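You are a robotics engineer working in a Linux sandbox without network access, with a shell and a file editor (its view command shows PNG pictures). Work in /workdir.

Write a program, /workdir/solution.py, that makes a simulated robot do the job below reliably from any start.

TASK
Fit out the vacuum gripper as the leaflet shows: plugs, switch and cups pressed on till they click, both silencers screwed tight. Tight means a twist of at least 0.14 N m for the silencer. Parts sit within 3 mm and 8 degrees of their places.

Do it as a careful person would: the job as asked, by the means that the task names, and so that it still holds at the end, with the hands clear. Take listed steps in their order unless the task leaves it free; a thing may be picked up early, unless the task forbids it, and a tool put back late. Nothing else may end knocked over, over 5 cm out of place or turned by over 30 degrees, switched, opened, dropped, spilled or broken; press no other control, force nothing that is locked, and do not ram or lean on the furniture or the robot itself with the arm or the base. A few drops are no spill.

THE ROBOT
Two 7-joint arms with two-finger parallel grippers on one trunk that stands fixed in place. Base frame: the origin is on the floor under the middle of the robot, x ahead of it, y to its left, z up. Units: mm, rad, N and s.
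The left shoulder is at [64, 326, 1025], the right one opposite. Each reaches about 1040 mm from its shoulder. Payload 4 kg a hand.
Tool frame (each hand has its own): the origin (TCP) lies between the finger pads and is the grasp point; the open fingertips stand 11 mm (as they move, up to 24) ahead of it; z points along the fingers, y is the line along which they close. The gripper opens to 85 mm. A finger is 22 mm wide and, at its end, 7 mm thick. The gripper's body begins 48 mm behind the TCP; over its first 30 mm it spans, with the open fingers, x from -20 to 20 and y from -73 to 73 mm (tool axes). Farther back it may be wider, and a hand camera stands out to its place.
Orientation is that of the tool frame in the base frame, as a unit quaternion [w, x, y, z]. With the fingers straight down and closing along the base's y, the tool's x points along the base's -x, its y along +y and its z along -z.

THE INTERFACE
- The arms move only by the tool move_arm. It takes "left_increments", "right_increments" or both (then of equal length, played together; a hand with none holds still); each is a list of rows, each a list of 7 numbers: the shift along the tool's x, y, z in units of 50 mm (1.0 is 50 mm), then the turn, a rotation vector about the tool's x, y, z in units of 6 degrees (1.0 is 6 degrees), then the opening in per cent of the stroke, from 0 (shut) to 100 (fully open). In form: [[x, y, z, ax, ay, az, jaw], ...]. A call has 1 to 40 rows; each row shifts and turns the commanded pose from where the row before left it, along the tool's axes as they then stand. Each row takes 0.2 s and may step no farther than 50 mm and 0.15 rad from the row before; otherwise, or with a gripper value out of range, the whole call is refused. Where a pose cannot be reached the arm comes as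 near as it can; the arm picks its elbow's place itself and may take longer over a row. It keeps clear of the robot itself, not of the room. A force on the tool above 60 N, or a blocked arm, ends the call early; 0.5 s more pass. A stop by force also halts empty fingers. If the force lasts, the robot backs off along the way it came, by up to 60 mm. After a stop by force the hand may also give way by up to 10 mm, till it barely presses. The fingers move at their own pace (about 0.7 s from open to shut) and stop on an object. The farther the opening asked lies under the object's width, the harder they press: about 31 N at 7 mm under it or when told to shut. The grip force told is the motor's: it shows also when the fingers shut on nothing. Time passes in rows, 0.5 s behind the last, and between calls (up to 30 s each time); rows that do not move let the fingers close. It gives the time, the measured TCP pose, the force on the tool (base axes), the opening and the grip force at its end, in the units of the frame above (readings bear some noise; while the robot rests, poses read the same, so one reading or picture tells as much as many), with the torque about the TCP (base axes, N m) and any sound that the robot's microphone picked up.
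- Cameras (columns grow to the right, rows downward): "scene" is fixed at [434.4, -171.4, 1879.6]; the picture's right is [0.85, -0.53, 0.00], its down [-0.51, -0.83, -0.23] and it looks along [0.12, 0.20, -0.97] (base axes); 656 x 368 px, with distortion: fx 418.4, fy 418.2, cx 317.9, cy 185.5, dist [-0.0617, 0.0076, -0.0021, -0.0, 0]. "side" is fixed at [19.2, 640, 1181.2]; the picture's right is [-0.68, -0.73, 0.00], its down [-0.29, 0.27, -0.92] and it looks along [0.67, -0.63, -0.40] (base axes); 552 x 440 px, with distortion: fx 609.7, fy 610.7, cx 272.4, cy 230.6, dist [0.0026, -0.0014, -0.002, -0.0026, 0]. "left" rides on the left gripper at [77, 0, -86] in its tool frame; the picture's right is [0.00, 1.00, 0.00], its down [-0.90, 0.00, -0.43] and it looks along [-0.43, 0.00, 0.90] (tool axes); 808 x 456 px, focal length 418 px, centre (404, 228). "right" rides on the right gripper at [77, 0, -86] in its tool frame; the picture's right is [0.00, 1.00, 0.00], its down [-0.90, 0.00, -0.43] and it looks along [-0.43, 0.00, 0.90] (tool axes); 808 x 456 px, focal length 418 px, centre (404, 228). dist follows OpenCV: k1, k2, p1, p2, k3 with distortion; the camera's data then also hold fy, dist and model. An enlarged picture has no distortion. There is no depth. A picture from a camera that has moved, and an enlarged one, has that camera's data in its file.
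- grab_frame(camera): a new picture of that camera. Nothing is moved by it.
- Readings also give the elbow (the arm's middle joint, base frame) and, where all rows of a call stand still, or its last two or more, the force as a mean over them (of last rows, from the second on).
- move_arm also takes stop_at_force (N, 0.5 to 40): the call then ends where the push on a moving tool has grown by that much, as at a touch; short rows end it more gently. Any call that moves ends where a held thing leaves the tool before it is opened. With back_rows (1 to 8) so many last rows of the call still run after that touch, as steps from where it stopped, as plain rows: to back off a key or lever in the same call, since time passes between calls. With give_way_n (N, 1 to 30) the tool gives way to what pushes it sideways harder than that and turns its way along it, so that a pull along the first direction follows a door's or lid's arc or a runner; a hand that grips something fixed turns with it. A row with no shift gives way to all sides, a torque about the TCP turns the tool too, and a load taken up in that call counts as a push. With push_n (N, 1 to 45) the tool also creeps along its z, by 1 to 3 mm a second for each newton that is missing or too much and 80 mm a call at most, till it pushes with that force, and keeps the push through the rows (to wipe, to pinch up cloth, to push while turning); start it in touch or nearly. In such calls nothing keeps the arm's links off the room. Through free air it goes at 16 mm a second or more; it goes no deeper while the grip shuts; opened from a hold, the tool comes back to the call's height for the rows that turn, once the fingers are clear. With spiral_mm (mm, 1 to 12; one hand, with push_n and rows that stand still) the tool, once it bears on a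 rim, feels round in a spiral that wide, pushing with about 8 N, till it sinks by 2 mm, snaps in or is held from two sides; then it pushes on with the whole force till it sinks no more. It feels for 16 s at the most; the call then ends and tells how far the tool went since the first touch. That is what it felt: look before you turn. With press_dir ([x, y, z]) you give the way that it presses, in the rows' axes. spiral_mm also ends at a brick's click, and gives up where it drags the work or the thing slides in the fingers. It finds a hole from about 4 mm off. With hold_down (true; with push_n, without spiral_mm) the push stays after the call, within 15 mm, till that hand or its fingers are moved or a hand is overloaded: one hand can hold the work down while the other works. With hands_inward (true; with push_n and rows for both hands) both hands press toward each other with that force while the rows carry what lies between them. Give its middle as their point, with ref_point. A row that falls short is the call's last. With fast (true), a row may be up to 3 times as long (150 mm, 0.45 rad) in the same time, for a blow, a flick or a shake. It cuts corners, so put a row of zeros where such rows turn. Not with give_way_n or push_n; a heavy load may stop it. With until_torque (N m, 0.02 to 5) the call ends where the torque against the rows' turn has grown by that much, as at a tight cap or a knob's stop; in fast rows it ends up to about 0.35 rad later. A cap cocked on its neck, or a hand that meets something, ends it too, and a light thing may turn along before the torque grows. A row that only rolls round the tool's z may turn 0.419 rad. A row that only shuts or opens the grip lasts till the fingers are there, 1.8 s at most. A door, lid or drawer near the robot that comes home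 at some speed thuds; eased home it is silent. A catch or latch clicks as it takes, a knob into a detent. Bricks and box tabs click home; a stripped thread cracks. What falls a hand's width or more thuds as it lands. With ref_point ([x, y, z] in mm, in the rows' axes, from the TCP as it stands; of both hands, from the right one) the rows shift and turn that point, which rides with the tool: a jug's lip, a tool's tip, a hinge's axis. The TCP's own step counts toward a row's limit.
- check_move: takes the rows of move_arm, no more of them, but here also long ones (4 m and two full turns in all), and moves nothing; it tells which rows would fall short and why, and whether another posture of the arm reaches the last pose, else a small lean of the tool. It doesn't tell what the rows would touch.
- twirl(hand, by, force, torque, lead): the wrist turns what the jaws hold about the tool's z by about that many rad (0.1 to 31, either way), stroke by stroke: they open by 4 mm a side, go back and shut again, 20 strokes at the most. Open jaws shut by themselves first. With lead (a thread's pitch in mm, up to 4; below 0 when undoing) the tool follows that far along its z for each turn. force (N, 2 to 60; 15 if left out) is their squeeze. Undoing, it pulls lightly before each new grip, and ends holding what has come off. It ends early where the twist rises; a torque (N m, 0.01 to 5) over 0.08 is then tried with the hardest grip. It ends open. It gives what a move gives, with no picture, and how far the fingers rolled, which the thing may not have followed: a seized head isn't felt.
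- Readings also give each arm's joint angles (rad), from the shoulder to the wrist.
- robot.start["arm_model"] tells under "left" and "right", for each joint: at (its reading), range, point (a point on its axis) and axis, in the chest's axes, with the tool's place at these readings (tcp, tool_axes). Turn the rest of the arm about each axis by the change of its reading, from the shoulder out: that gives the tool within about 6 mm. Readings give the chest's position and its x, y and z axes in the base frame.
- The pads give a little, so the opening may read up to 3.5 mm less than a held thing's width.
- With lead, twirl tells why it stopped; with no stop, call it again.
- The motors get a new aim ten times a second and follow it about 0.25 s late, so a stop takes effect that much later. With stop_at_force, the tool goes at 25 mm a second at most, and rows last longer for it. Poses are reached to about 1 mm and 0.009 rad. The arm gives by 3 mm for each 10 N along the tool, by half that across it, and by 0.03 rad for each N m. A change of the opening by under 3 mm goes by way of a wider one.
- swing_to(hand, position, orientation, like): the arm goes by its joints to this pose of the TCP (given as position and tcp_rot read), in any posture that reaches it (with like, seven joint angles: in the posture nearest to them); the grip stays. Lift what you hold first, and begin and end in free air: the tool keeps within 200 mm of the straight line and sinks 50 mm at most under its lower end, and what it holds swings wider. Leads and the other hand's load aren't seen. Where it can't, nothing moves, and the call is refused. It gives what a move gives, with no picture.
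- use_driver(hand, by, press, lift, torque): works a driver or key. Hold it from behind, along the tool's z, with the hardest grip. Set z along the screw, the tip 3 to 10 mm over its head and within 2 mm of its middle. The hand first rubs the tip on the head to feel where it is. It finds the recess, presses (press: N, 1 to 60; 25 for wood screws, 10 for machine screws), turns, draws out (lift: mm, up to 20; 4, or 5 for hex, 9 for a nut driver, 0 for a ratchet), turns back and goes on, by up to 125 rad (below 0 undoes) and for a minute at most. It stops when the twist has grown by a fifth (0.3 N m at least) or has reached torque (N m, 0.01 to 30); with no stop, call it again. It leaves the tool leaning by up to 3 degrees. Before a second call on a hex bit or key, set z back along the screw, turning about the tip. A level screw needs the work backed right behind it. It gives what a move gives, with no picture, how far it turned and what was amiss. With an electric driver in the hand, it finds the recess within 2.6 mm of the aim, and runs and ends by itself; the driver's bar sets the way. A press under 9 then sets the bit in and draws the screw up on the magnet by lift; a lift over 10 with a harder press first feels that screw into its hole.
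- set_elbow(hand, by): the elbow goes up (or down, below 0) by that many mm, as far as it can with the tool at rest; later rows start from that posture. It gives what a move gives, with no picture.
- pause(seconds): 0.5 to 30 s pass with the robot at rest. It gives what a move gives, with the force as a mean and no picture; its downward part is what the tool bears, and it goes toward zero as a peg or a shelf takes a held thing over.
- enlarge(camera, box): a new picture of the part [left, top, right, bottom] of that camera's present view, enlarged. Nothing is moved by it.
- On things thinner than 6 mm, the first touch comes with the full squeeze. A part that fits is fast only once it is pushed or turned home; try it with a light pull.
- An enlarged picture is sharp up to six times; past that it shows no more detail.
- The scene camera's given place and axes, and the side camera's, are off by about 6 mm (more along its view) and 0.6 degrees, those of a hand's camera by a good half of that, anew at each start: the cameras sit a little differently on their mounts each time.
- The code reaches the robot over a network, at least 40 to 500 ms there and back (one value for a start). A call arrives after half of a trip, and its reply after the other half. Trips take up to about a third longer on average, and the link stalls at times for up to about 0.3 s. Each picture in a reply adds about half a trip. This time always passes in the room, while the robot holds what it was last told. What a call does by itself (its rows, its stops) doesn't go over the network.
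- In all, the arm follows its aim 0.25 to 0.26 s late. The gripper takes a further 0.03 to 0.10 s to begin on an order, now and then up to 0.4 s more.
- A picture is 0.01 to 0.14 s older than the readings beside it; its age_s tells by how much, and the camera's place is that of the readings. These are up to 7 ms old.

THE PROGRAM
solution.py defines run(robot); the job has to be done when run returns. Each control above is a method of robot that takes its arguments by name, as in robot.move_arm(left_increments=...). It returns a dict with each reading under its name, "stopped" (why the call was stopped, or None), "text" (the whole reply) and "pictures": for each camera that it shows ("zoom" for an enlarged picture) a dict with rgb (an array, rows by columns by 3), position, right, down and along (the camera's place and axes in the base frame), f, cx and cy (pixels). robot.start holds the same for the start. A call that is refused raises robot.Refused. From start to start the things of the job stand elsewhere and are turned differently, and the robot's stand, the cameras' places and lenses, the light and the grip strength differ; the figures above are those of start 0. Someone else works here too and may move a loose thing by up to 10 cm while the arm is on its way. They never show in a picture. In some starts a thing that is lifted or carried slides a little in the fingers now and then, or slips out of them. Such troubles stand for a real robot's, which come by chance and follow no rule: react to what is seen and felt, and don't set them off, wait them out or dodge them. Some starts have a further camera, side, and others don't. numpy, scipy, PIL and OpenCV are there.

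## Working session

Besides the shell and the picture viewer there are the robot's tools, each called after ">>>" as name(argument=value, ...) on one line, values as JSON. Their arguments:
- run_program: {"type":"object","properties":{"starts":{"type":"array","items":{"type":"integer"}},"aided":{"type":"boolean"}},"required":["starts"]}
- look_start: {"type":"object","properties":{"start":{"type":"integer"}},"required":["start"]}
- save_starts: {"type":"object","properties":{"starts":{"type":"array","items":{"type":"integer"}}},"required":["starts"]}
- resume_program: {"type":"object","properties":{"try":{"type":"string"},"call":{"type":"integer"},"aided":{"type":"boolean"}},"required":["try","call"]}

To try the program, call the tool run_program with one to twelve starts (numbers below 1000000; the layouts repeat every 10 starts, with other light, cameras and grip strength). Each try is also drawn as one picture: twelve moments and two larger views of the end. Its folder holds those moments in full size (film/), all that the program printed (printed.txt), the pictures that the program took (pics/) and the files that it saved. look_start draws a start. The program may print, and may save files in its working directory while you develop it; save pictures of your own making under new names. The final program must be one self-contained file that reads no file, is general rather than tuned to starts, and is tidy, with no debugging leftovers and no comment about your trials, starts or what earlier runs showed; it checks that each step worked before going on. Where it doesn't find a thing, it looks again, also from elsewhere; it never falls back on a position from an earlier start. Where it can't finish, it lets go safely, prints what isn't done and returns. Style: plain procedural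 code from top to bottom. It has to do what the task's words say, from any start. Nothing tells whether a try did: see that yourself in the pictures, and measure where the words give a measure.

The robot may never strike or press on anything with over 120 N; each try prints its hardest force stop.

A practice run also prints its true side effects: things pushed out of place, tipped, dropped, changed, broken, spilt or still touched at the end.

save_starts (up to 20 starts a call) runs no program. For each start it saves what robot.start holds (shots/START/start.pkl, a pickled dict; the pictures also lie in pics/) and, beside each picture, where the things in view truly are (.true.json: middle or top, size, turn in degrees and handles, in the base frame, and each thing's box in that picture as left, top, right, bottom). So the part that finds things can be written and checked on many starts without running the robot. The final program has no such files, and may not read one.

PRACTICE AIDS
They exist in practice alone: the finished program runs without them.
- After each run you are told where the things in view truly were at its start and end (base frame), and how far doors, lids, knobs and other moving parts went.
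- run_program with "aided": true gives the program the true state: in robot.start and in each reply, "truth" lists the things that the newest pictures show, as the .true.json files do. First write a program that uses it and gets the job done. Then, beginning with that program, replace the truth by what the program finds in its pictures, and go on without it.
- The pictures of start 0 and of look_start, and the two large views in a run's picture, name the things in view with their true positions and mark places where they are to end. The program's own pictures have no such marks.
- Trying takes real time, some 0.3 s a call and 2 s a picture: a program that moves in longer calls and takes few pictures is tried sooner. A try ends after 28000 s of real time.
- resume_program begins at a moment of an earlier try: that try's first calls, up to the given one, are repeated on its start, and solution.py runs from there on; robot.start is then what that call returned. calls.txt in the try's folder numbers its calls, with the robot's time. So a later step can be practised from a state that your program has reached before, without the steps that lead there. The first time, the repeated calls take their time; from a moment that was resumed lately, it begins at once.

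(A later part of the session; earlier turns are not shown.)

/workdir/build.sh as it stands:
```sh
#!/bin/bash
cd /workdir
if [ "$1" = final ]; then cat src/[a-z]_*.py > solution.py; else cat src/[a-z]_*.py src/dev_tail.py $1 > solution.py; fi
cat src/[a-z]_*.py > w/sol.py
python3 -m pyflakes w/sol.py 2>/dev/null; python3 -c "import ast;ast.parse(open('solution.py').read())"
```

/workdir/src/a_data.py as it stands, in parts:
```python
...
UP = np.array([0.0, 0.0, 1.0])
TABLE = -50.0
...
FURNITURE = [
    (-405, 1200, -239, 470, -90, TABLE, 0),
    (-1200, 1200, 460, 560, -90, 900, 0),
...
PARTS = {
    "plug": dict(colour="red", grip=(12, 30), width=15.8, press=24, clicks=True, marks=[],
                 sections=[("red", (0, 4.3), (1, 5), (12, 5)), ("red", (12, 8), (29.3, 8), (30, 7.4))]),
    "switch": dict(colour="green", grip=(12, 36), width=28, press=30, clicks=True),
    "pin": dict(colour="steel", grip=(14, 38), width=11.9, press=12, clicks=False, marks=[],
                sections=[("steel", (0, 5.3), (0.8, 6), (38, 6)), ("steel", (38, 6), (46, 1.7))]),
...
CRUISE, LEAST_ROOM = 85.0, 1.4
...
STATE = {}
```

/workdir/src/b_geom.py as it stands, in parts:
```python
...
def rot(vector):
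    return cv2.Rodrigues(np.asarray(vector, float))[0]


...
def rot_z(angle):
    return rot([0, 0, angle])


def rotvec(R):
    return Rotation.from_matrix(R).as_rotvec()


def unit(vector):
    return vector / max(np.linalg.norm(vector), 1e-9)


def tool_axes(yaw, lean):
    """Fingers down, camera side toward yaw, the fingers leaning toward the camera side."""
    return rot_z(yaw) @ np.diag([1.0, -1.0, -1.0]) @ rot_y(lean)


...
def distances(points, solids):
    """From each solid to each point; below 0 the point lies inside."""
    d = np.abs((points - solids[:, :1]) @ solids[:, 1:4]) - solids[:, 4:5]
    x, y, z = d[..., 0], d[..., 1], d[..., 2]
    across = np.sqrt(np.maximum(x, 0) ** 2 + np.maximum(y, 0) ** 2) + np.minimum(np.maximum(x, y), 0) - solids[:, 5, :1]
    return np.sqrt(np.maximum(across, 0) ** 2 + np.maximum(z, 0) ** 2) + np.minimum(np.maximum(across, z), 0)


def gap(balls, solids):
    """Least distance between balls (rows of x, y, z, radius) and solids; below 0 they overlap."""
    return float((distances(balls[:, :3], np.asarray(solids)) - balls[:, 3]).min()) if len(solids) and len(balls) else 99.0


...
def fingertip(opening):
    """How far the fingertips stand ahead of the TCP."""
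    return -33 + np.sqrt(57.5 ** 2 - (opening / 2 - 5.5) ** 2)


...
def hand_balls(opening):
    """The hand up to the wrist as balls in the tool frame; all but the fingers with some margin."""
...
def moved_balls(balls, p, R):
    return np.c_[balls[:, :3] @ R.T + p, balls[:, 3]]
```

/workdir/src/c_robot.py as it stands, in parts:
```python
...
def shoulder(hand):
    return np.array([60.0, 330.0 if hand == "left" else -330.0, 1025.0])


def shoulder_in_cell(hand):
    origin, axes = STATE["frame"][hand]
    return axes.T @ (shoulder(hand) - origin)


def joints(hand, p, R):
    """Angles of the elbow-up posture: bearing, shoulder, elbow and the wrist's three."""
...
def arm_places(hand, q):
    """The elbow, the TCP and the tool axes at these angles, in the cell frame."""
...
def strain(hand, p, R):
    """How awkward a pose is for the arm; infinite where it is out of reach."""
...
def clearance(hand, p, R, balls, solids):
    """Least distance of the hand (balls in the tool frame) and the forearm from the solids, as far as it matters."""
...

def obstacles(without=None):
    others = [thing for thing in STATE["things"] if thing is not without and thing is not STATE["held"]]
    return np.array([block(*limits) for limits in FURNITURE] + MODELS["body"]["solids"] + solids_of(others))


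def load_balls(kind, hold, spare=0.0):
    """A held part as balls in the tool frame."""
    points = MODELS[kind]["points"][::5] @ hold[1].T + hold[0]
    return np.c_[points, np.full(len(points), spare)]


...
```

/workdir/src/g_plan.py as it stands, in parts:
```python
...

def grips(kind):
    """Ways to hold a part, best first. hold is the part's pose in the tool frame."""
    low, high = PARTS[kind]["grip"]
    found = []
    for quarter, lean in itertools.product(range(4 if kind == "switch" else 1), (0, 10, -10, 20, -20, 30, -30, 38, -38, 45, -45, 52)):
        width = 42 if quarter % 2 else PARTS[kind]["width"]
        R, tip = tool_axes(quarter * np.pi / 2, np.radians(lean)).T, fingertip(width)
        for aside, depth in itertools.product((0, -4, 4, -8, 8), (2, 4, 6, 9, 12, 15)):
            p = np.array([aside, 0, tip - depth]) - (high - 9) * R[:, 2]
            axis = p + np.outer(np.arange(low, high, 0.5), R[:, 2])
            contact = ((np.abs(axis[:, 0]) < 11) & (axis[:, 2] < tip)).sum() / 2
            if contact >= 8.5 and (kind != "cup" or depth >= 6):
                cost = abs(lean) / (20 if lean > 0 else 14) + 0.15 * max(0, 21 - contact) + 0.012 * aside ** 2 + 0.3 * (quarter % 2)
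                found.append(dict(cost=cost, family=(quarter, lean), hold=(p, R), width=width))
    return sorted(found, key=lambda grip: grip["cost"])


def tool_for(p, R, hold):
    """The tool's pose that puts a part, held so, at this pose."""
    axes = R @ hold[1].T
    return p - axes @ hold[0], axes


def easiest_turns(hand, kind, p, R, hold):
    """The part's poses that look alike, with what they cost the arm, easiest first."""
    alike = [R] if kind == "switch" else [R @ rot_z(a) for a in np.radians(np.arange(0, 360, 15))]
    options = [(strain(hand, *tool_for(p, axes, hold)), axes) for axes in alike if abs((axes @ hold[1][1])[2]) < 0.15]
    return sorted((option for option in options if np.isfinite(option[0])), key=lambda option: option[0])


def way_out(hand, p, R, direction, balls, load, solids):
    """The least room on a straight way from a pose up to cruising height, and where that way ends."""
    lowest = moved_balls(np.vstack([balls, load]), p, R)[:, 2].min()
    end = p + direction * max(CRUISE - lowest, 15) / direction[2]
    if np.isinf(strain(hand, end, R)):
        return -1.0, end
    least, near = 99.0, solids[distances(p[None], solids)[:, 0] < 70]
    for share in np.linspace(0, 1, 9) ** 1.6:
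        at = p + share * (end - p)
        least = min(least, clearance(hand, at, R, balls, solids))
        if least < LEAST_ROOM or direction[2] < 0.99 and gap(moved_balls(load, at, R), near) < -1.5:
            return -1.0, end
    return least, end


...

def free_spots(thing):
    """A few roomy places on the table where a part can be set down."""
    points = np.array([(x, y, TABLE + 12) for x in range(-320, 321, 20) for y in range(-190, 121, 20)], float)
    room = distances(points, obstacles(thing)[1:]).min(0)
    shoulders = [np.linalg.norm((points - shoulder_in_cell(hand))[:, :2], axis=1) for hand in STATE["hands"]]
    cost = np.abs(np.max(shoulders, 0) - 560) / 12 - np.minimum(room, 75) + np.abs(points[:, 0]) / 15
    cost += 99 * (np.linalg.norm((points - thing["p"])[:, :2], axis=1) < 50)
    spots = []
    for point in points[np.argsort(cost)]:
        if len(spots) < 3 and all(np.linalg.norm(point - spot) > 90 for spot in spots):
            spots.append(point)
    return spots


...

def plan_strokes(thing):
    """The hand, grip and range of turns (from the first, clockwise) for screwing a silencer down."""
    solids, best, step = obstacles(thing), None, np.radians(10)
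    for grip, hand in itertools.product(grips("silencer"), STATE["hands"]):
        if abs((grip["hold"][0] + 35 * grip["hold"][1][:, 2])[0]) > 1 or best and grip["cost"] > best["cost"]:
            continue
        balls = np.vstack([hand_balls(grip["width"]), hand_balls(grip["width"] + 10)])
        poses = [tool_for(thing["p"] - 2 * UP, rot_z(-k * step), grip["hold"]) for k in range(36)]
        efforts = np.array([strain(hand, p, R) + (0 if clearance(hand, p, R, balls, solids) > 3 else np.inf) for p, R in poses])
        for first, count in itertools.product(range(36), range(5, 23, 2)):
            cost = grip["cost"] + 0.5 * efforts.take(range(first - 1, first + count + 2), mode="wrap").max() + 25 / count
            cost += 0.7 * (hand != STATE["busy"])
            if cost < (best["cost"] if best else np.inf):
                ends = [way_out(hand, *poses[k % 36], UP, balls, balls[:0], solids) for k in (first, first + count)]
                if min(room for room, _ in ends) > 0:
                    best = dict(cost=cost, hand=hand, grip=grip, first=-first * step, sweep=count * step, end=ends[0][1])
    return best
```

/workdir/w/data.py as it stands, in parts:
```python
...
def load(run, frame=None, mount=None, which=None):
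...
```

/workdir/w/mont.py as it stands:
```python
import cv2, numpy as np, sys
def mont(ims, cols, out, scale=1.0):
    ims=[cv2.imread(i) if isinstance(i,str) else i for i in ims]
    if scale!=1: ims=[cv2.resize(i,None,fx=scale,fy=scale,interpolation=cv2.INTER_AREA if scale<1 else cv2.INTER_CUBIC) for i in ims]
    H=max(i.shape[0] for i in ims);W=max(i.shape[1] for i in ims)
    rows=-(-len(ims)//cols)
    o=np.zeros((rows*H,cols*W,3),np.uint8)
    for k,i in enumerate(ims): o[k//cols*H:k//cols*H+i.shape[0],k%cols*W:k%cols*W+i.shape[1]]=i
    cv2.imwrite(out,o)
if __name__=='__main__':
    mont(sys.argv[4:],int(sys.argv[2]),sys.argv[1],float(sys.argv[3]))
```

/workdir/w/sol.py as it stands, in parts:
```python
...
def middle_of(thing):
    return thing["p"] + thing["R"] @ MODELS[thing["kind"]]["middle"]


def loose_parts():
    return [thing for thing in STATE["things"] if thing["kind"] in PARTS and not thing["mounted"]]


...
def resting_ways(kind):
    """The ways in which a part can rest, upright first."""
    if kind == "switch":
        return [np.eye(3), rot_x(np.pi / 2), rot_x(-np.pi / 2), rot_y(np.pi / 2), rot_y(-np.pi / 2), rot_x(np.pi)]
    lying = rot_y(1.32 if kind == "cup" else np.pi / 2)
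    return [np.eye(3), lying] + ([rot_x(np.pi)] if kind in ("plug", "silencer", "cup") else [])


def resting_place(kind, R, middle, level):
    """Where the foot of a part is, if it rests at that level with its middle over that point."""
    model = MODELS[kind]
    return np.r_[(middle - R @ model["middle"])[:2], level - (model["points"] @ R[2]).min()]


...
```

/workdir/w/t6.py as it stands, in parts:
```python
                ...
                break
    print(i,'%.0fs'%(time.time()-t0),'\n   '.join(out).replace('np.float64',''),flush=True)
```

View /workdir/start0/pics/000_scene.png

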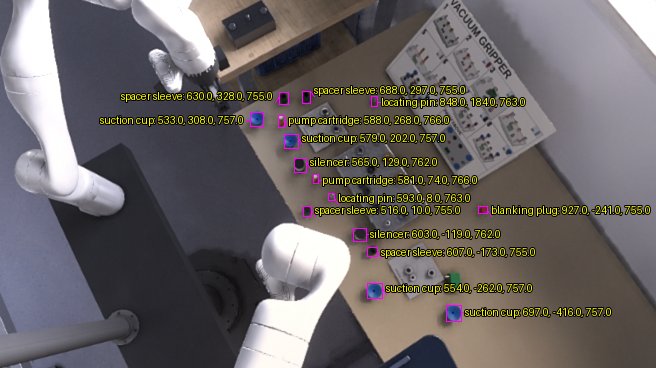

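```bash
cd /workdir/w && cat > t7.py <<'EOF'
from data import *
for i in range(10):
    fr,mo=pickle.load(open('/workdir/w/cal011.pkl','rb'))[i]
    STATE.update(frame=fr,mount=mo,things=pickle.load(open(f'things{i}.pkl','rb')),held=None,busy='right',hands=['right','left'] if i in(0,2,3) else ['right'])
    print(i,'shoulders',{h:shoulder_in_cell(h).round() for h in STATE['hands']})
    for t in STATE['things']:
        m=middle_of(t)
        if t['kind'] in PARTS and (t['R'][2,2]<0.9 or m[0]>300 or m[0]<-330 or m[1]>100): print('   ',t['kind'],m.round(),'z',t['R'][:,2].round(2), 'x',t['R'][:,0].round(2) if t['kind']=='switch' else '')
EOF
python3 t7.py
```

```text
0 shoulders {'right': array([ 295., -660.,  236.]), 'left': array([-364., -660.,  235.])}
    plug [206. 207. -35.] z [-0. -0.  1.] x 
    cup [-343. -187.  -33.] z [-0. -0.  1.] x 
    cup [381. -23. -33.] z [ 0. -0.  1.] x 
    switch [316.  24. -36.] z [ 0.48  0.88 -0.01] x [-0.88  0.48  0.01]
    sleeve [-332.  -32.  -35.] z [-0.  0.  1.] x 
    sleeve [-363.  -90.  -35.] z [-0. -0.  1.] x 
    pin [-219.  127.  -27.] z [0. 0. 1.] x 
    plug [ 454. -152.  -35.] z [0. 0. 1.] x 
1 shoulders {'right': array([ 206., -444.,  235.])}
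    plug [252. 137. -35.] z [-0. -0.  1.] x 
    plug [ 392. -139.  -35.] z [-0.  0.  1.] x 
    switch [450.  30. -32.] z [ 0. -0.  1.] x [ 0.6 -0.8 -0. ]
    cartridge [-57. 115. -24.] z [ 0. -0.  1.] x 
    sleeve [398. -38. -35.] z [ 0. -0.  1.] x 
    sleeve [-168.  105.  -35.] z [0. 0. 1.] x 
    sleeve [-381.  -81.  -35.] z [-0.  0.  1.] x 
2 shoulders {'right': array([ 296., -660.,  236.]), 'left': array([-364., -661.,  236.])}
    cup [380.   0. -33.] z [0. 0. 1.] x 
    plug [ 343. -107.  -35.] z [-0. -0.  1.] x 
    cartridge [-378. -104.  -24.] z [0.01 0.   1.  ] x 
    sleeve [-343.   53.  -35.] z [-0.  0.  1.] x 
    silencer [331.  86. -28.] z [0. 0. 1.] x 
    sleeve [407. -56. -35.] z [ 0. -0.  1.] x 
3 shoulders {'right': array([ 245., -660.,  236.]), 'left': array([-414., -660.,  235.])}
    cup [320. 100. -33.] z [0. 0. 1.] x 
    plug [ 331. -150.  -35.] z [-0.  0.  1.] x 
    plug [376. -58. -35.] z [-0.  0.  1.] x 
    silencer [ 428. -149.  -28.] z [ 0. -0.  1.] x 
    pin [-359.  -78.  -27.] z [ 0. -0.  1.] x 
4 shoulders {'right': array([ 255., -544.,  235.])}
    cup [368.  60. -33.] z [ 0. -0.  1.] x 
    switch [ 342. -115.  -31.] z [ 0. -0.  1.] x [ 0.84  0.54 -0.  ]
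    sleeve [-234.  138.  -35.] z [-0.  0.  1.] x 
    silencer [300. 142. -28.] z [0. 0. 1.] x 
5 shoulders {'right': array([ 207., -443.,  235.])}
    cup [156. 149. -33.] z [0. 0. 1.] x 
    plug [339. -28. -35.] z [-0. -0.  1.] x 
    cartridge [-361. -181.  -24.] z [0. 0. 1.] x 
    cartridge [-299. -173.  -43.] z [-0.99 -0.11 -0.03] x 
    sleeve [425.  45. -34.] z [ 0. -0.  1.] x 
    silencer [312.  97. -28.] z [0. 0. 1.] x 
    sleeve [ 373. -143.  -35.] z [0. 0. 1.] x 
    pin [-265.    1.  -45.] z [-0.09  1.    0.  ] x 
6 shoulders {'right': array([  55., -444.,  235.])}
    cup [391. -89. -33.] z [0. 0. 1.] x 
    cup [-337.  -20.  -33.] z [-0.  0.  1.] x 
    cartridge [-341.  108.  -23.] z [ 0.01 -0.    1.  ] x 
    switch [ 207. -134.  -29.] z [-0.15 -0.99  0.01] x [-0.06 -0.   -1.  ]
    sleeve [210. 145. -35.] z [-0.  0.  1.] x 
    silencer [286. 127. -28.] z [0. 0. 1.] x 
    pin [-14. 122. -27.] z [ 0. -0.  1.] x 
7 shoulders {'right': array([ 206., -445.,  235.])}
    cup [179. 112. -33.] z [-0.  0.  1.] x 
    plug [325. 107. -35.] z [-0. -0.  1.] x 
    plug [414.  96. -35.] z [-0. -0.  1.] x 
    sleeve [399. -92. -35.] z [ 0. -0.  1.] x 
    silencer [-354. -174.  -28.] z [-0. -0.  1.] x 
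    pin [-322.  112.  -28.] z [0. 0. 1.] x 
8 shoulders {'right': array([  56., -494.,  235.])}
    cup [-385.    1.  -33.] z [-0.  0.  1.] x 
    switch [249. -28. -36.] z [ 1.    0.02 -0.01] x [ 0.02 -1.   -0.01]
    silencer [412. -32. -28.] z [-0. -0.  1.] x 
    pin [-366. -106.  -27.] z [-0.    0.01  1.  ] x 
9 shoulders {'right': array([ 204., -494.,  236.])}
    cartridge [-376.   50.  -24.] z [ 0. -0.  1.] x 
    switch [ 349. -116.  -32.] z [ 0. -0.  1.] x [ 0.66 -0.75 -0.  ]
    sleeve [-12. 121. -35.] z [0.   0.01 1.  ] x 
    sleeve [365.  86. -35.] z [0.01 0.   1.  ] x 
    sleeve [-373. -107.  -35.] z [-0.  0.  1.] x 
    silencer [-369. -212.  -28.] z [-0. -0.  1.] x 
```

View /workdir/w/s0.png

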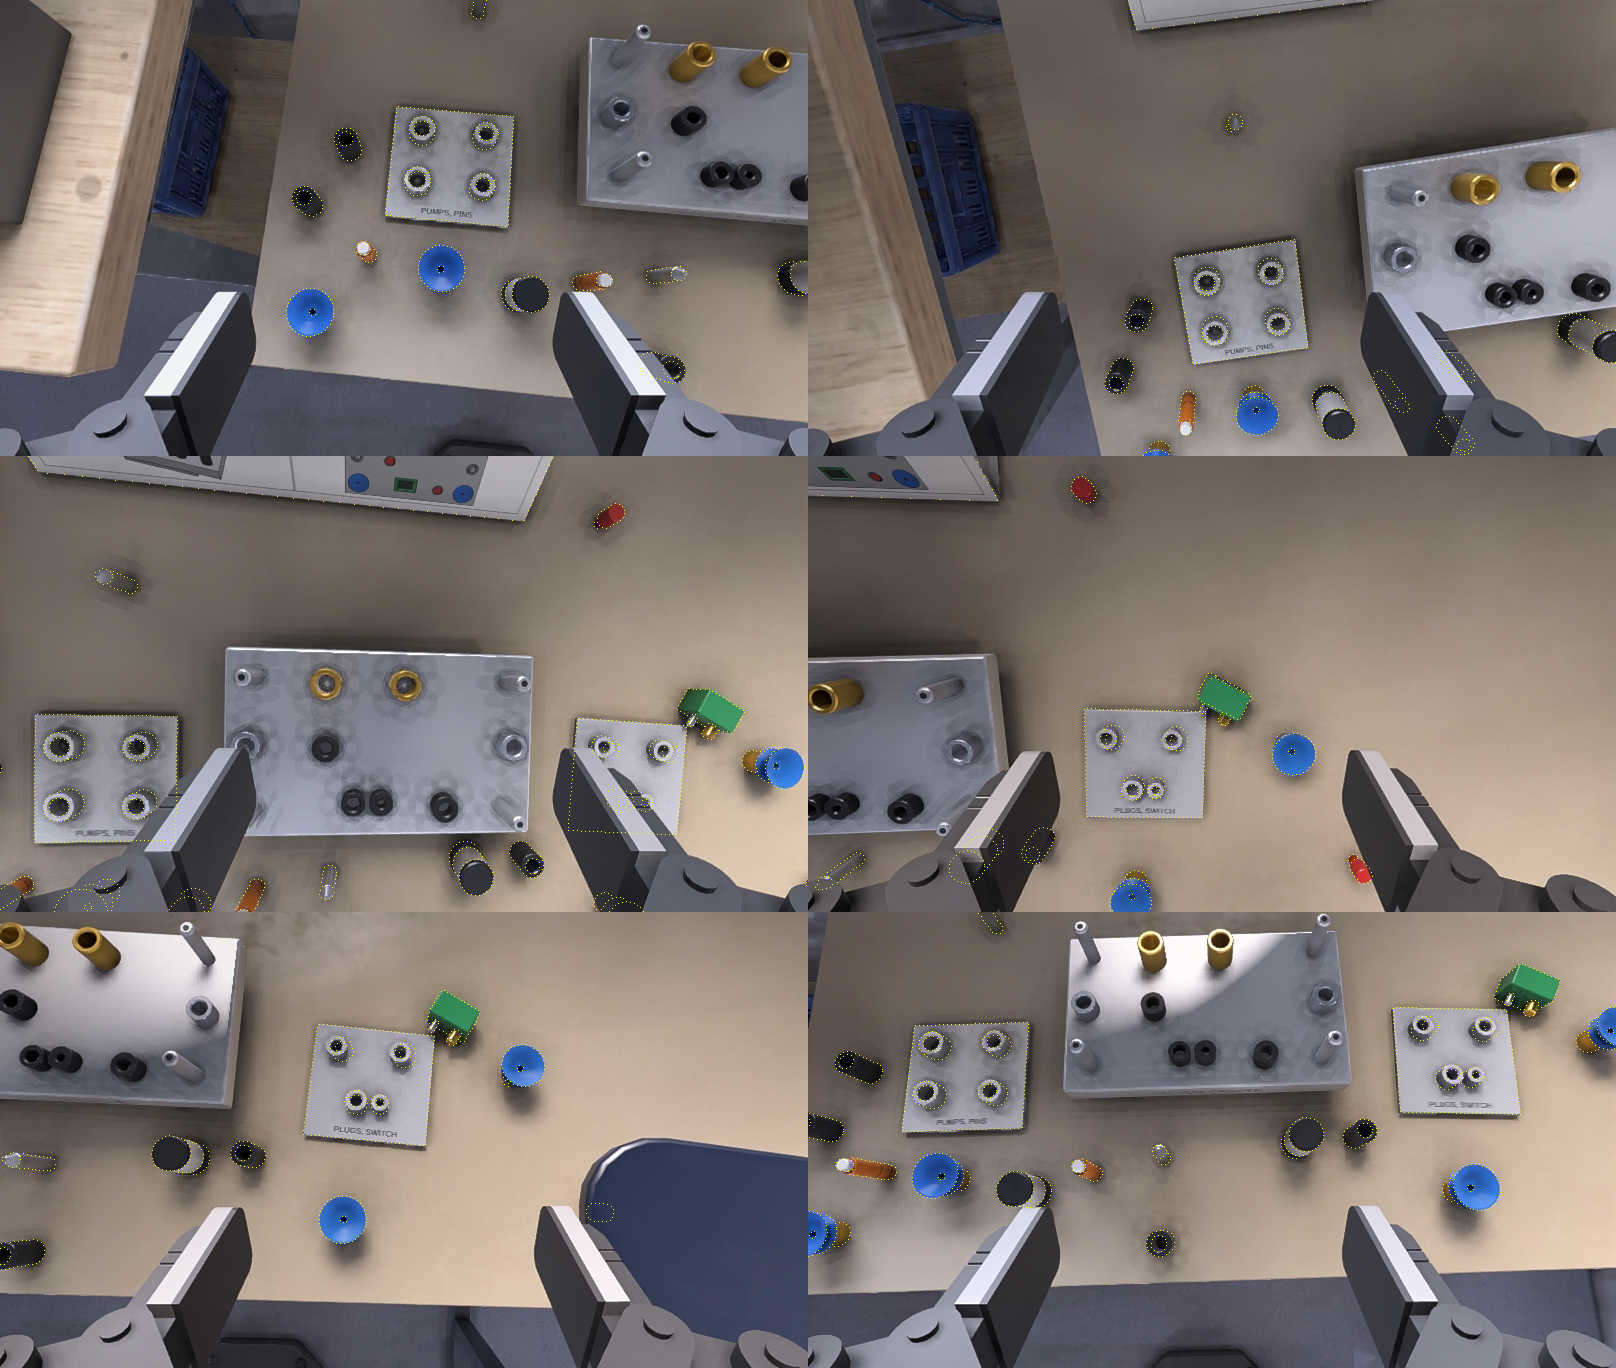

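```bash
cd /workdir/runs && ls && grep -h -o "'heard': [^,}]*" */printed.txt | sort | uniq -c; grep -h -i "snap\|pop\b" */printed.txt | cut -c1-420 | head -14; grep -h -o "'stopped': [^}]*" */printed.txt | cut -c1-140 | sed 's/[0-9.]\+/N/g' | sort | uniq -c | sort -rn | head
```

```text
002_start1
003_start0
004_start0
005_start0
006_start7
007_start7
008_start0
008_start7
009_start7
010_start7
011_start0
011_start1
011_start2
011_start3
011_start4
011_start5
011_start6
011_start7
011_start8
011_start9
      1 'heard': 'pop'
      2 'heard': 'snap'
  touch      t34.7 uvz [ 50.4 -50.   39.6] d [-0.1  0.2  2.2] F [-0.4 -0.1  1.1] T [0.04, -0.02, -0.01] op 15.8 40.4 {'stopped': "stopped in row 5 (right hand): the force on the tool changed by as much as was asked; the commanded pose now lies on the row's line, as far along as the tool got", 'heard': 'snap', 'stopped in row 5 (right hand)': "the force on the tool changed by as much as was asked; the commanded pose n
  push40     t62.0 uvz [ 50.1 -49.3  37.9] d [-0.1  0.7 -1.3] F [  7.3 -11.5  37.5] T [0.12, 0.38, -0.01] op 15.7 39.8 {'heard': 'pop'}
  touch      t206.1 uvz [100.1 -52.2  66.1] d [-0.3  0.8  2. ] F [ 1.   1.8 -1.3] T [-0.01, 0.09, -0.03] op 37.2 39.3 {'stopped': "stopped in row 5 (right hand): the force on the tool changed by as much as was asked; the commanded pose now lies on the row's line, as far along as the tool got", 'heard': 'snap', 'stops so far': '1, the hardest at 64 N', 'stopped in row 5 (right hand)': "the force on the tool changed by
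     42 'stopped': None, 't': N, "right joints allow a turn about the tool's z of": [N, -N]
      5 'stopped': "stopped in row N (right hand): the force on the tool changed by as much as was asked; the commanded pose now lies on the row's l
      2 'stopped': 'stopped in row N (right hand): it sank and bears again, or is held from two sides; the commanded pose is now the measured one', 
      1 'stopped': None, 'text': 'left hand would fall short: row N, N (row N: joint N, N at its end (N is at the shoulder); short by N mm and N
      1 'stopped': None, 't': N, 'right hand out of reach, approached as far as the arm can': 'row N'
      1 'stopped': None, 't': N, "left joints allow a turn about the tool's z of": [N, -N]
      1 'stopped': 'stopped in row N (right hand): the force on the tool passed its limit at N N (the readings are from after the stop); the comman
      1 'stopped': 'stopped in row N (right hand): the force on the tool changed by as much as'
      1 'stopped': "stopped in row N (right hand): the force on the tool changed by as much as was asked; the commanded pose now lies on the row's 
```

```bash
cd /workdir && python3 - <<'EOF'
import re
s=open('src/g_plan.py').read()
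a=s.index('def grips(kind):'); b=s.index('def tool_for')
s=s[:a]+'''def grips(kind, crosswise=False):
    """Ways to hold a part, best first; crosswise ones only serve to turn it. hold is the part's pose in the tool frame."""
    low, high = PARTS[kind]["grip"]
    leans = (90, -90, 70, -70, 110, -110, 135, -135) if crosswise else (0, 10, -10, 20, -20, 30, -30, 38, -38, 45, -45, 52)
    found = []
    for quarter, lean in itertools.product(range(4 if kind == "switch" else 1), leans):
        width = 42 if quarter % 2 else PARTS[kind]["width"]
        R, tip = tool_axes(quarter * np.pi / 2, np.radians(lean)).T, fingertip(width)
        for aside, depth in itertools.product((0, -4, 4, -8, 8), (2, 4, 6, 9, 12, 15)):
            p = np.array([aside, 0, tip - depth]) - (high - 9) * R[:, 2]
            axis = p + np.outer(np.arange(low, high, 0.5), R[:, 2])
            contact = ((np.abs(axis[:, 0]) < 11) & (axis[:, 2] < tip)).sum() / 2
            if contact >= 8.5 and (kind != "cup" or depth >= 6):
                cost = abs(abs(lean) - 90) / 20 + 0.2 * max(0, 9 - depth) if crosswise else abs(lean) / (20 if lean > 0 else 14)
                cost += 0.15 * max(0, 21 - contact) + 0.012 * aside ** 2 + 0.3 * (quarter % 2)
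                found.append(dict(cost=cost, family=(quarter, lean), hold=(p, R), width=width))
    return sorted(found, key=lambda grip: grip["cost"])


'''+s[b:]
a=s.index('def way_out('); b=s.index('def free_spots')
s=s[:a]+'''def ways_out(hand, p, R, balls):
    """Ways from a pose up to cruising height, each a cost and a list of poses: straight up, slanting, or round the shoulder."""
    rise = max(CRUISE - moved_balls(balls, p, R)[:, 2].min(), 15)
    yield 0, [(p + rise * UP, R)]
    if -0.99 < R[2, 2] < -0.5 and p[2] < 0:
        for direction in (unit(UP - R[:, 2]), -R[:, 2]):
            yield 0.3, [(p + rise * direction / direction[2], R)]
        for via in (p - 40 * R[:, 2], p - 80 * R[:, 2]):
            raised = (rise + p[2] - via[2]) / np.linalg.norm((via - shoulder_in_cell(hand))[:2])
            yield 0.6, [(via, R), arm_places(hand, joints(hand, via, R) - [0, raised, 0, 0, 0, 0])[1:]]


def room_along(hand, way, balls, load, solids):
    """The hand's least room on a way through these poses; 0 where it is too tight, for the hand or its load."""
    least, near = 99.0, solids[distances(way[0][0][None], solids)[:, 0] < 90]
    for (p, R), (end, end_axes) in zip(way, way[1:]):
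        if np.isinf(strain(hand, end, end_axes)):
            return 0.0
        for share in np.linspace(0, 1, 9) ** 1.6:
            at, axes = p + share * (end - p), rot(share * rotvec(end_axes @ R.T)) @ R
            least = min(least, clearance(hand, at, axes, balls, solids))
            if least < LEAST_ROOM or np.abs(end - p)[:2].max() > 1 and gap(moved_balls(load, at, axes), near) < -1.5:
                return 0.0
    return least


def best_access(hand, kind, p, turns, grip, solids, bound=np.inf):
    """The cheapest way for the hand to be at a part's place with this grip, and to get there and away."""
    best, load = None, load_balls(kind, grip["hold"])
    shut, opened = hand_balls(grip["width"]), {play: hand_balls(grip["width"] + play) for play in (12, 6)}
    for effort, axes in turns:
        if effort >= bound:
            break
        at, R = tool_for(p, axes, grip["hold"])
        room_shut = min(clearance(hand, at, R, shut, solids), 5)
        if room_shut < LEAST_ROOM or effort + 0.5 * (5 - room_shut) >= bound:
            continue
        for play, balls in opened.items():
            if clearance(hand, at, R, balls, solids) < LEAST_ROOM:
                continue
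            for cost, way in ways_out(hand, at, R, np.vstack([balls, load])):
                cost += effort + (play < 12) * 0.8
                if cost + 0.5 * (5 - room_shut) < bound:
                    room = room_along(hand, [(at, R)] + way, balls, load, solids)
                    cost += 0.5 * (5 - min(room, room_shut))
                    if room and cost < bound:
                        bound, best = cost, dict(cost=cost, p=at, R=R, way=way, opening=grip["width"] + play, part_axes=axes)
    return best


def plan_transfer(thing, goals, bound=np.inf, crosswise=False, ignored=()):
    """The cheapest hand and grip that take a part from where it is to one of the goals (place and axes)."""
    kind, solids, best, turns = thing["kind"], obstacles(thing, *ignored), None, {}
    for grip, hand in itertools.product(grips(kind, crosswise), STATE["hands"]):
        key = (hand, grip["family"])
        if key not in turns:
            turns[key] = [easiest_turns(hand, kind, p, R, grip["hold"]) for p, R in [(thing["p"], thing["R"])] + goals]
        here, *there = turns[key]
        if not here or not any(there):
            continue
        cost = grip["cost"] + 0.7 * (hand != STATE["busy"])
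        easiest = min(options[0][0] for options in there if options)
        pick = best_access(hand, kind, thing["p"], here, grip, solids, bound - cost - easiest - 0.1)
        for goal, options in zip(goals, there) if pick else ():
            place = best_access(hand, kind, goal[0], options, grip, solids, bound - cost - pick["cost"] - 0.1)
            if place:
                bound = cost + pick["cost"] + place["cost"]
                best = dict(cost=bound, thing=thing, hand=hand, grip=grip, pick=pick, goal=goal)
    return best


'''+s[b:]
a=s.index('def free_spots'); b=s.index('def plan_strokes')
s=s[:a]+'''def free_spots(thing, distance):
    """A few roomy places on the table, about that far from the shoulders, where a part can be set down."""
    points = np.array([(x, y, TABLE + 12) for x in range(-320, 321, 20) for y in range(-180, 141, 20)], float)
    room = distances(points, obstacles(thing)[1:]).min(0)
    away = np.max([np.linalg.norm((points - shoulder_in_cell(hand))[:, :2], axis=1) for hand in STATE["hands"]], 0)
    cost = np.abs(away - distance) / 8 - np.minimum(room, 75) + np.abs(points[:, 0]) / 15
    cost += 99 * (np.linalg.norm((points - thing["p"])[:, :2], axis=1) < 90)
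    spots = []
    for point in points[np.argsort(cost)]:
        if len(spots) < 3 and all(np.linalg.norm(point - spot) > 90 for spot in spots):
            spots.append(point)
    return spots


def staging_goals(thing, upright):
    """Poses on the table from which a part is easy to take: upright, or lying with its top toward the arm."""
    goals, kind = [], thing["kind"]
    for spot in free_spots(thing, 560 if upright else 660):
        outward = spot - max(map(shoulder_in_cell, STATE["hands"]), key=lambda at: np.linalg.norm(at - spot))
        bearing = np.arctan2(outward[1], outward[0])
        if upright:
            poses = [rot_z(bearing + a) for a in np.radians(np.arange(0, 360, 45 if kind == "switch" else 360))]
        else:
            poses = [rot_z(bearing + np.pi - np.arctan2(way[1, 2], way[0, 2])) @ way for way in resting_ways(kind) if abs(way[2, 2]) < 0.9]
        goals += [(resting_place(kind, R, spot, TABLE), R) for R in poses]
    return goals


def plan_staging(thing, ignored=()):
    """A plan to stand a part up in a free place, or else to lay it down so that it can be stood up."""
    plan = plan_transfer(thing, staging_goals(thing, True), ignored=ignored)
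    if plan or thing["R"][2, 2] > 0.9:
        return plan
    return plan_transfer(thing, staging_goals(thing, False), crosswise=True, ignored=ignored)


def plan_step(kind, seat):
    """What to do next to get a part of this kind to its seat: take it there, restage it, or clear a neighbour away."""
    candidates = sorted((thing for thing in loose_parts() if thing["kind"] == kind), key=lambda thing: np.linalg.norm(thing["p"] - seat))
    best = None
    for thing in candidates:
        best = plan_transfer(thing, [(seat, np.eye(3))], best["cost"] - 1 if best else 13) or best
    if best:
        return dict(best, to_seat=True)
    for plan in filter(None, map(plan_staging, candidates)):
        return dict(plan, to_seat=False)
    for thing in candidates:
        others = sorted((other for other in loose_parts() if other is not thing), key=lambda other: np.linalg.norm(other["p"] - thing["p"]))
        near = [other for other in others if np.linalg.norm(other["p"] - thing["p"]) < 120]
        if near and plan_staging(thing, near):
            for plan in filter(None, map(plan_staging, near)):
                return dict(plan, to_seat=False)
    return None


'''+s[b:]
s=s.replace('''                ends = [way_out(hand, *poses[k % 36], UP, balls, balls[:0], solids) for k in (first, first + count)]
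                if min(room for room, _ in ends) > 0:
                    best = dict(cost=cost, hand=hand, grip=grip, first=-first * step, sweep=count * step, end=ends[0][1])
''','''                way = next(ways_out(hand, *poses[first], balls))[1]
                if room_along(hand, [poses[first]] + way, balls, balls[:0], solids):
                    best = dict(cost=cost, hand=hand, grip=grip, first=-first * step, sweep=count * step, way=way)
''')
open('src/g_plan.py','w').write(s)
s=open('src/c_robot.py').read()
s=s.replace('''def obstacles(without=None):
    others = [thing for thing in STATE["things"] if thing is not without and thing is not STATE["held"]]
''','''def obstacles(*without):
    others = [thing for thing in STATE["things"] if not any(thing is other for other in (*without, STATE["held"]))]
''')
open('src/c_robot.py','w').write(s)
EOF
./build.sh && cd w && (timeout 560 python3 t6.py 0 3 8 > o1 2>&1 & timeout 560 python3 t6.py 5 6 2 > o2 2>&1; wait; cat o1 o2)
```

```text
0 81s !!!plug NO PLAN 19s
   STAGE switch r c1.4 (3, 90) at[308.   8.] y61 l0 o12 1s ->[  31. -146.  -36.] z[-0.6 -0.8  0. ]
   STAGE switch r c4.0 (3, 38) at[  31. -146.] y-127 l-52 o12 2s ->[-100. -180.  -50.] z[0. 0. 1.]
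   screw ('left', (0, 30), (1.6), 10)
   screw ('right', (0, 20), (1.6), 11)
3 92s plug r c1.6 (0, 0) at[376. -58.] y59 l0 o12 22s
   plug r c4.5 (0, -20) at[ 331. -150.] y165 l-20 o12 18s
   screw ('right', (0, 20), (1.6), 9)
   screw ('right', (0, 20), (1.9), 10)
8 25s STAGE switch r c7.5 (3, -45) at[231. -28.] y-178 l45 o6 1s ->[320.   0. -50.] z[0. 0. 1.]
   screw ('right', (0, 0), (3.7), 1)
   screw ('right', (0, 0), (3.7), 1)
5 37s STAGE silencer r c0.0 (0, 0) at[-231.   28.] y135 l0 o12 2s ->[  0. 140. -50.] z[0. 0. 1.]
   STAGE pin r c3.5 (0, -90) at[-263.  -21.] y-84 l0 o11 1s ->[-111.  160.  -44.] z[ 0.5 -0.9  0. ]
   STAGE pin r c2.6 (0, -90) at[-111.  160.] y117 l0 o11 2s ->[-213.  139.  -44.] z[ 0.6 -0.8  0. ]
   STAGE pin r c2.6 (0, -90) at[-213.  139.] y125 l0 o11 2s ->[-111.  160.  -44.] z[ 0.5 -0.9  0. ]
   STAGE cartridge r c2.6 (0, -90) at[-273. -171.] y6 l1 o12 1s ->[-195.  141.  -43.] z[ 0.6 -0.8  0. ]
   STAGE cartridge r c1.6 (0, -90) at[-195.  141.] y124 l0 o12 1s ->[-278.   79.  -43.] z[ 0.7 -0.7  0. ]
   STAGE cartridge r c6.5 (0, -38) at[-278.   79.] y132 l52 o12 1s ->[-100. -180.  -50.] z[0. 0. 1.]
   screw ('right', (0, 0), (3.7), 2)
   screw ('right', (0, 0), (3.7), 1)
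6 34s STAGE switch r c0.3 (2, -90) at[ 209. -116.] y81 l0 o12 1s ->[-228.  156.  -29.] z[ 0.4 -0.9  0. ]
   screw ('right', (0, 0), (3.7), 2)
   screw ('right', (0, 0), (3.7), 1)
2 70s plug r c4.3 (0, -20) at[ 343. -107.] y120 l-20 o12 12s
   STAGE switch r c0.5 (0, 10) at[235.  90.] y90 l9 o12 2s ->[-200. -180.  -50.] z[0. 0. 1.]
   screw ('left', (0, 30), (1.6), 10)
   screw ('right', (0, 20), (1.6), 11)
```

```bash
cd /workdir/w && cat > t8.py <<'EOF'
from data import *
def ang(R): return 'y%d l%d'%(np.degrees(np.arctan2(R[0,1],-R[1,1])),np.degrees(np.arcsin(R[2,0])))
i=0
fr,mo=pickle.load(open('/workdir/w/cal011.pkl','rb'))[i]
STATE.update(frame=fr,mount=mo,things=pickle.load(open(f'things{i}.pkl','rb')),held=None,busy='right',hands=['right','left'] if i in(0,2,3) else ['right'])
th=[t for t in STATE['things'] if t['kind']=='plug' and t['p'][0]>400][0]
S=obstacles(th); seen=set()
for g in grips('plug'):
    if g['family'] in seen or abs(g['family'][1])<30: continue
    seen.add(g['family']); out=[]
    for a in range(0,360,15):
        p,R=tool_for(th['p'],th['R']@rot_z(np.radians(a)),g['hold'])
        b=hand_balls(g['width']+12); c=clearance('right',p,R,b,S); 
        if c>-8: out.append((ang(R),round(c,1),round(strain('right',p,R),1),joints('right',p,R)[2:].round(2).tolist()))
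    print(g['family'],g['hold'][0].round(1),str(out).replace('np.float64',''))
EOF
python3 t8.py
```

```text
(0, 30) [-10.5   0.   33.6] []
(0, 38) [-12.9   0.   32. ] []
(0, -30) [10.5  0.  33.6] [('y75 l-30', -2.7, (0.0), [0.67, -0.02, 1.73, -0.03]), ('y89 l-30', -0.1, (0.1), [0.72, -0.12, 1.7, -0.22]), ('y104 l-30', -2.7, (0.2), [0.82, -0.21, 1.61, -0.39])]
(0, 45) [-14.8   0.   30.3] []
(0, 52) [-16.5   0.   31.4] [('y-45 l52', -7.2, (0.8), [0.68, -0.58, 1.8, 2.47])]
(0, -38) [12.9  0.  32. ] [('y45 l-38', -2.0, (0.7), [0.46, 0.23, 1.92, 0.36]), ('y60 l-38', 1.9, inf, [0.26, 0.11, 2.07, 0.18]), ('y75 l-38', -5.8, inf, [0.17, -0.02, 2.13, -0.03]), ('y89 l-38', 7.6, inf, [0.32, -0.15, 2.02, -0.24]), ('y104 l-38', 4.6, (0.5), [0.53, -0.26, 1.87, -0.41]), ('y119 l-38', 1.6, (0.2), [0.76, -0.36, 1.68, -0.55]), ('y134 l-38', -2.0, (0.3), [0.98, -0.46, 1.49, -0.65])]
(0, -45) [14.8  0.  30.3] [('y134 l-45', -6.4, (0.3), [0.85, -0.52, 1.64, -0.65]), ('y149 l-45', 1.2, (0.4), [1.12, -0.64, 1.41, -0.7])]
```

```bash
cd /workdir && python3 - <<'EOF'
s=open('src/g_plan.py').read()
s=s.replace('''        for via in (p - 40 * R[:, 2], p - 80 * R[:, 2]):
            raised = (rise + p[2] - via[2]) / np.linalg.norm((via - shoulder_in_cell(hand))[:2])
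            yield 0.6, [(via, R), arm_places(hand, joints(hand, via, R) - [0, raised, 0, 0, 0, 0])[1:]]
''','''        for via, aside in itertools.product((p - 50 * R[:, 2], p - 20 * R[:, 2]), (0, 0.25, -0.25)):
            raised = (rise + p[2] - via[2]) / np.linalg.norm((via - shoulder_in_cell(hand))[:2])
            yield 0.6, [(via, R), arm_places(hand, joints(hand, via, R) + [aside, -raised, 0, 0, 0, 0])[1:]]
''')
s=s.replace('''    least, near = 99.0, solids[distances(way[0][0][None], solids)[:, 0] < 90]
    for (p, R), (end, end_axes) in zip(way, way[1:]):
''','''    least, near = 99.0, solids[distances(way[0][0][None], solids)[:, 0] < 170]
    for (p, R), (end, end_axes), spare in zip(way, way[1:], (-1.5, 5)):
''').replace("near) < -1.5:","near) < spare:")
s=s.replace("(0, 10, -10, 20, -20, 30, -30, 38, -38, 45, -45, 52)","(0, 10, -10, 20, -20, 30, -30, -34, 38, -38, 45, -45, 52)")
open('src/g_plan.py','w').write(s)
EOF
./build.sh && cd w && cat > t9.py <<'EOF'
from data import *
def ang(R): return 'y%d l%d'%(np.degrees(np.arctan2(R[0,1],-R[1,1])),np.degrees(np.arcsin(R[2,0])))
def setup(i):
    fr,mo=pickle.load(open('/workdir/w/cal011.pkl','rb'))[i]
    STATE.update(frame=fr,mount=mo,things=pickle.load(open(f'things{i}.pkl','rb')),held=None,busy='right',hands=['right','left'] if i in(0,2,3) else ['right'])
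if __name__=='__main__':
  setup(0)
  th=[t for t in STATE['things'] if t['kind']=='plug' and t['p'][0]>400][0]
  for goals in ([(np.array([-45.,-2,2]),np.eye(3))],staging_goals(th,True)):
    t=time.time(); pl=plan_transfer(th,goals)
    print(time.time()-t, pl and (pl['cost'],pl['hand'],pl['grip']['family'],pl['pick']['cost'],ang(pl['pick']['R']),[(p.round(),ang(R)) for p,R in pl['pick']['way']]))
  setup(5)
  th=[t for t in STATE['things'] if t['kind']=='pin' and t['R'][2,2]<.9][0]
  print([ (t['kind'],t['p'].round(),np.degrees(rotvec(t['R'])[2]).round()) for t in STATE['things'] if t['kind'] not in PARTS])
  for th['p'],th['R'] in staging_goals(th,False):
    S=obstacles(th); seen=set(); print(th['p'].round(),th['R'][:,2])
    for g in grips('pin'):
        if abs(g['family'][1])<38: continue
        for e,ax in easiest_turns('right','pin',th['p'],th['R'],g['hold']):
            p,R=tool_for(th['p'],ax,g['hold']); c=clearance('right',p,R,hand_balls(g['width']),S)
            if c>-1: print('   ',g['family'],g['hold'][0].round(1),round(e,1),round(c,1),round(clearance('right',p,R,hand_balls(g['width']+6),S),1))
EOF
python3 t9.py
```

```text
20.00141739845276 (np.float64(7.843718670116989), 'right', (0, -38), np.float64(1.2147860501125798), 'y119 l-38', [(array([ 430., -111.,   26.]), 'y119 l-38'), (array([284., -67., 122.]), 'y133 l-29')])
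13.701968669891357 (np.float64(5.942182864601347), 'right', (0, -38), np.float64(1.931655670487358), 'y119 l-38', [(array([ 432., -114.,   26.]), 'y119 l-38'), (array([287., -71., 123.]), 'y133 l-29')])
[('leaflet', array([ -6., 221., -49.]), np.float64(5.0)), ('left nest', array([-224.,  -74.,  -51.]), np.float64(4.0)), ('right nest', array([235., -39., -50.]), np.float64(0.0))]
[ -8. 162. -44.] [ 0.33 -0.94  0.  ]
[-111.  160.  -44.] [ 0.47 -0.89  0.  ]
[-213.  139.  -44.] [ 0.59 -0.81  0.  ]
```

```bash
cd /workdir && sed -i 's/(-405, 1200, -239, 470, -90, TABLE, 0),/(-405, 1200, -239, 470, -90, TABLE - 0.9, 0),/' src/a_data.py && ./build.sh && cd w && sed -i 's/^  for goals in (/  for goals in () and (/' t9.py && python3 t9.py; (timeout 500 python3 t6.py 5 > o2 2>&1; cat o2)
```

```text
[('leaflet', array([ -6., 221., -49.]), np.float64(5.0)), ('left nest', array([-224.,  -74.,  -51.]), np.float64(4.0)), ('right nest', array([235., -39., -50.]), np.float64(0.0))]
[ -8. 162. -44.] [ 0.33 -0.94  0.  ]
[-111.  160.  -44.] [ 0.47 -0.89  0.  ]
[-213.  139.  -44.] [ 0.59 -0.81  0.  ]
5 36s STAGE silencer r c0.0 (0, 0) at[-231.   28.] y135 l0 o12 2s ->[  0. 140. -50.] z[0. 0. 1.]
   STAGE pin r c2.6 (0, -90) at[-263.  -21.] y-84 l0 o11 0s ->[-111.  160.  -44.] z[ 0.5 -0.9  0. ]
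   STAGE pin r c1.7 (0, -90) at[-111.  160.] y117 l0 o11 1s ->[-213.  139.  -44.] z[ 0.6 -0.8  0. ]
   STAGE pin r c1.7 (0, -90) at[-213.  139.] y125 l0 o11 1s ->[-111.  160.  -44.] z[ 0.5 -0.9  0. ]
   STAGE cartridge r c2.2 (0, -90) at[-273. -171.] y6 l1 o12 1s ->[-195.  141.  -43.] z[ 0.6 -0.8  0. ]
   STAGE cartridge r c1.6 (0, -90) at[-195.  141.] y124 l0 o12 1s ->[-278.   79.  -43.] z[ 0.7 -0.7  0. ]
   STAGE cartridge r c5.8 (0, -34) at[-278.   79.] y132 l55 o12 2s ->[-100. -180.  -50.] z[0. 0. 1.]
   screw ('right', (0, 0), (3.7), 1)
   screw ('right', (0, 0), (3.7), 1)
```

```bash
cd /workdir/w && cat > t10.py <<'EOF'
from t9 import *
setup(5)
th=[t for t in STATE['things'] if t['kind']=='pin' and t['R'][2,2]<.9][0]
for th['p'],th['R'] in staging_goals(th,False)[1:]:
    S=obstacles(th); seen=set(); print(th['p'].round(),th['R'][:,2])
    for g in grips('pin'):
        if abs(g['family'][1])<38 or g['family'] in seen: continue
        T=easiest_turns('right','pin',th['p'],th['R'],g['hold'])
        for e,ax in T:
            p,R=tool_for(th['p'],ax,g['hold'])
            if R[2,2]>0: continue
            B=moved_balls(hand_balls(g['width']),p,R); D=distances(B[:,:3],S)-B[:,3]; k=np.unravel_index(D.argmin(),D.shape)
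            if D[0].min()>-2: print('   ',g['family'],g['hold'][0].round(1),round(e,1),D.min().round(1),'table',D[0].min().round(1),S[k[0]][0].round(),hand_balls(g['width'])[k[1]].round())
EOF
python3 t10.py
```

```text
[-111.  160.  -44.] [ 0.47 -0.89  0.  ]
    (0, -38) [13.9  0.  43.4] 0.0 -30.2 table -1.1 [-45.  48.  13.] [   0.    0. -125.   53.]
    (0, -38) [ 9.9  0.  38.4] 0.0 -30.2 table -1.0 [-45.  48.  13.] [   0.    0. -125.   53.]
    (0, -38) [13.9  0.  45.4] 0.0 -28.9 table 0.2 [-45.  48.  13.] [   0.    0. -125.   53.]
    (0, -45) [16.5  0.  41. ] 0.0 -30.1 table -0.9 [-100.   52.   21.] [  0. -40. -85.  25.]
    (0, -45) [12.5  0.  36. ] 0.0 -24.4 table -1.6 [-100.   52.   21.] [  0. -40. -85.  25.]
    (0, -38) [ 9.9  0.  41.4] 0.0 -28.3 table 0.8 [-45.  48.  13.] [   0.    0. -125.   53.]
    (0, -45) [16.5  0.  43. ] 0.0 -29.4 table 0.5 [-100.   52.   21.] [  0. -40. -85.  25.]
    (0, -38) [ 9.9  0.  43.4] 0.0 -27.1 table 2.1 [-45.  48.  13.] [   0.    0. -125.   53.]
    (0, -45) [12.5  0.  39. ] 0.0 -26.5 table 0.5 [-100.   52.   21.] [  0. -40. -85.  25.]
    (0, -45) [12.5  0.  41. ] 0.0 -27.9 table 2.0 [-100.   52.   21.] [  0. -40. -85.  25.]
[-213.  139.  -44.] [ 0.59 -0.81  0.  ]
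    (0, -38) [13.9  0.  43.4] 0.0 -16.8 table -1.1 [-100.   52.   21.] [   0.    0. -125.   53.]
    (0, -38) [ 9.9  0.  38.4] 0.0 -17.0 table -1.0 [-100.   52.   21.] [   0.    0. -125.   53.]
    (0, -38) [13.9  0.  45.4] 0.0 -16.4 table 0.2 [-100.   52.   21.] [   0.    0. -125.   53.]
    (0, -45) [16.5  0.  41. ] 0.0 -12.0 table -0.9 [-100.   52.   21.] [   0.    0. -125.   53.]
    (0, -45) [12.5  0.  36. ] 0.0 -10.9 table -1.6 [-100.   52.   21.] [   0.    0. -125.   53.]
    (0, -38) [ 9.9  0.  41.4] 0.0 -16.7 table 0.8 [-100.   52.   21.] [   0.    0. -125.   53.]
    (0, -45) [16.5  0.  43. ] 0.0 -11.5 table 0.5 [-100.   52.   21.] [   0.    0. -125.   53.]
    (0, -38) [ 9.9  0.  43.4] 0.0 -16.3 table 2.1 [-100.   52.   21.] [   0.    0. -125.   53.]
    (0, -45) [12.5  0.  39. ] 0.0 -10.4 table 0.5 [-100.   52.   21.] [   0.    0. -125.   53.]
    (0, -45) [12.5  0.  41. ] 0.0 -10.0 table 2.0 [-100.   52.   21.] [   0.    0. -125.   53.]
```

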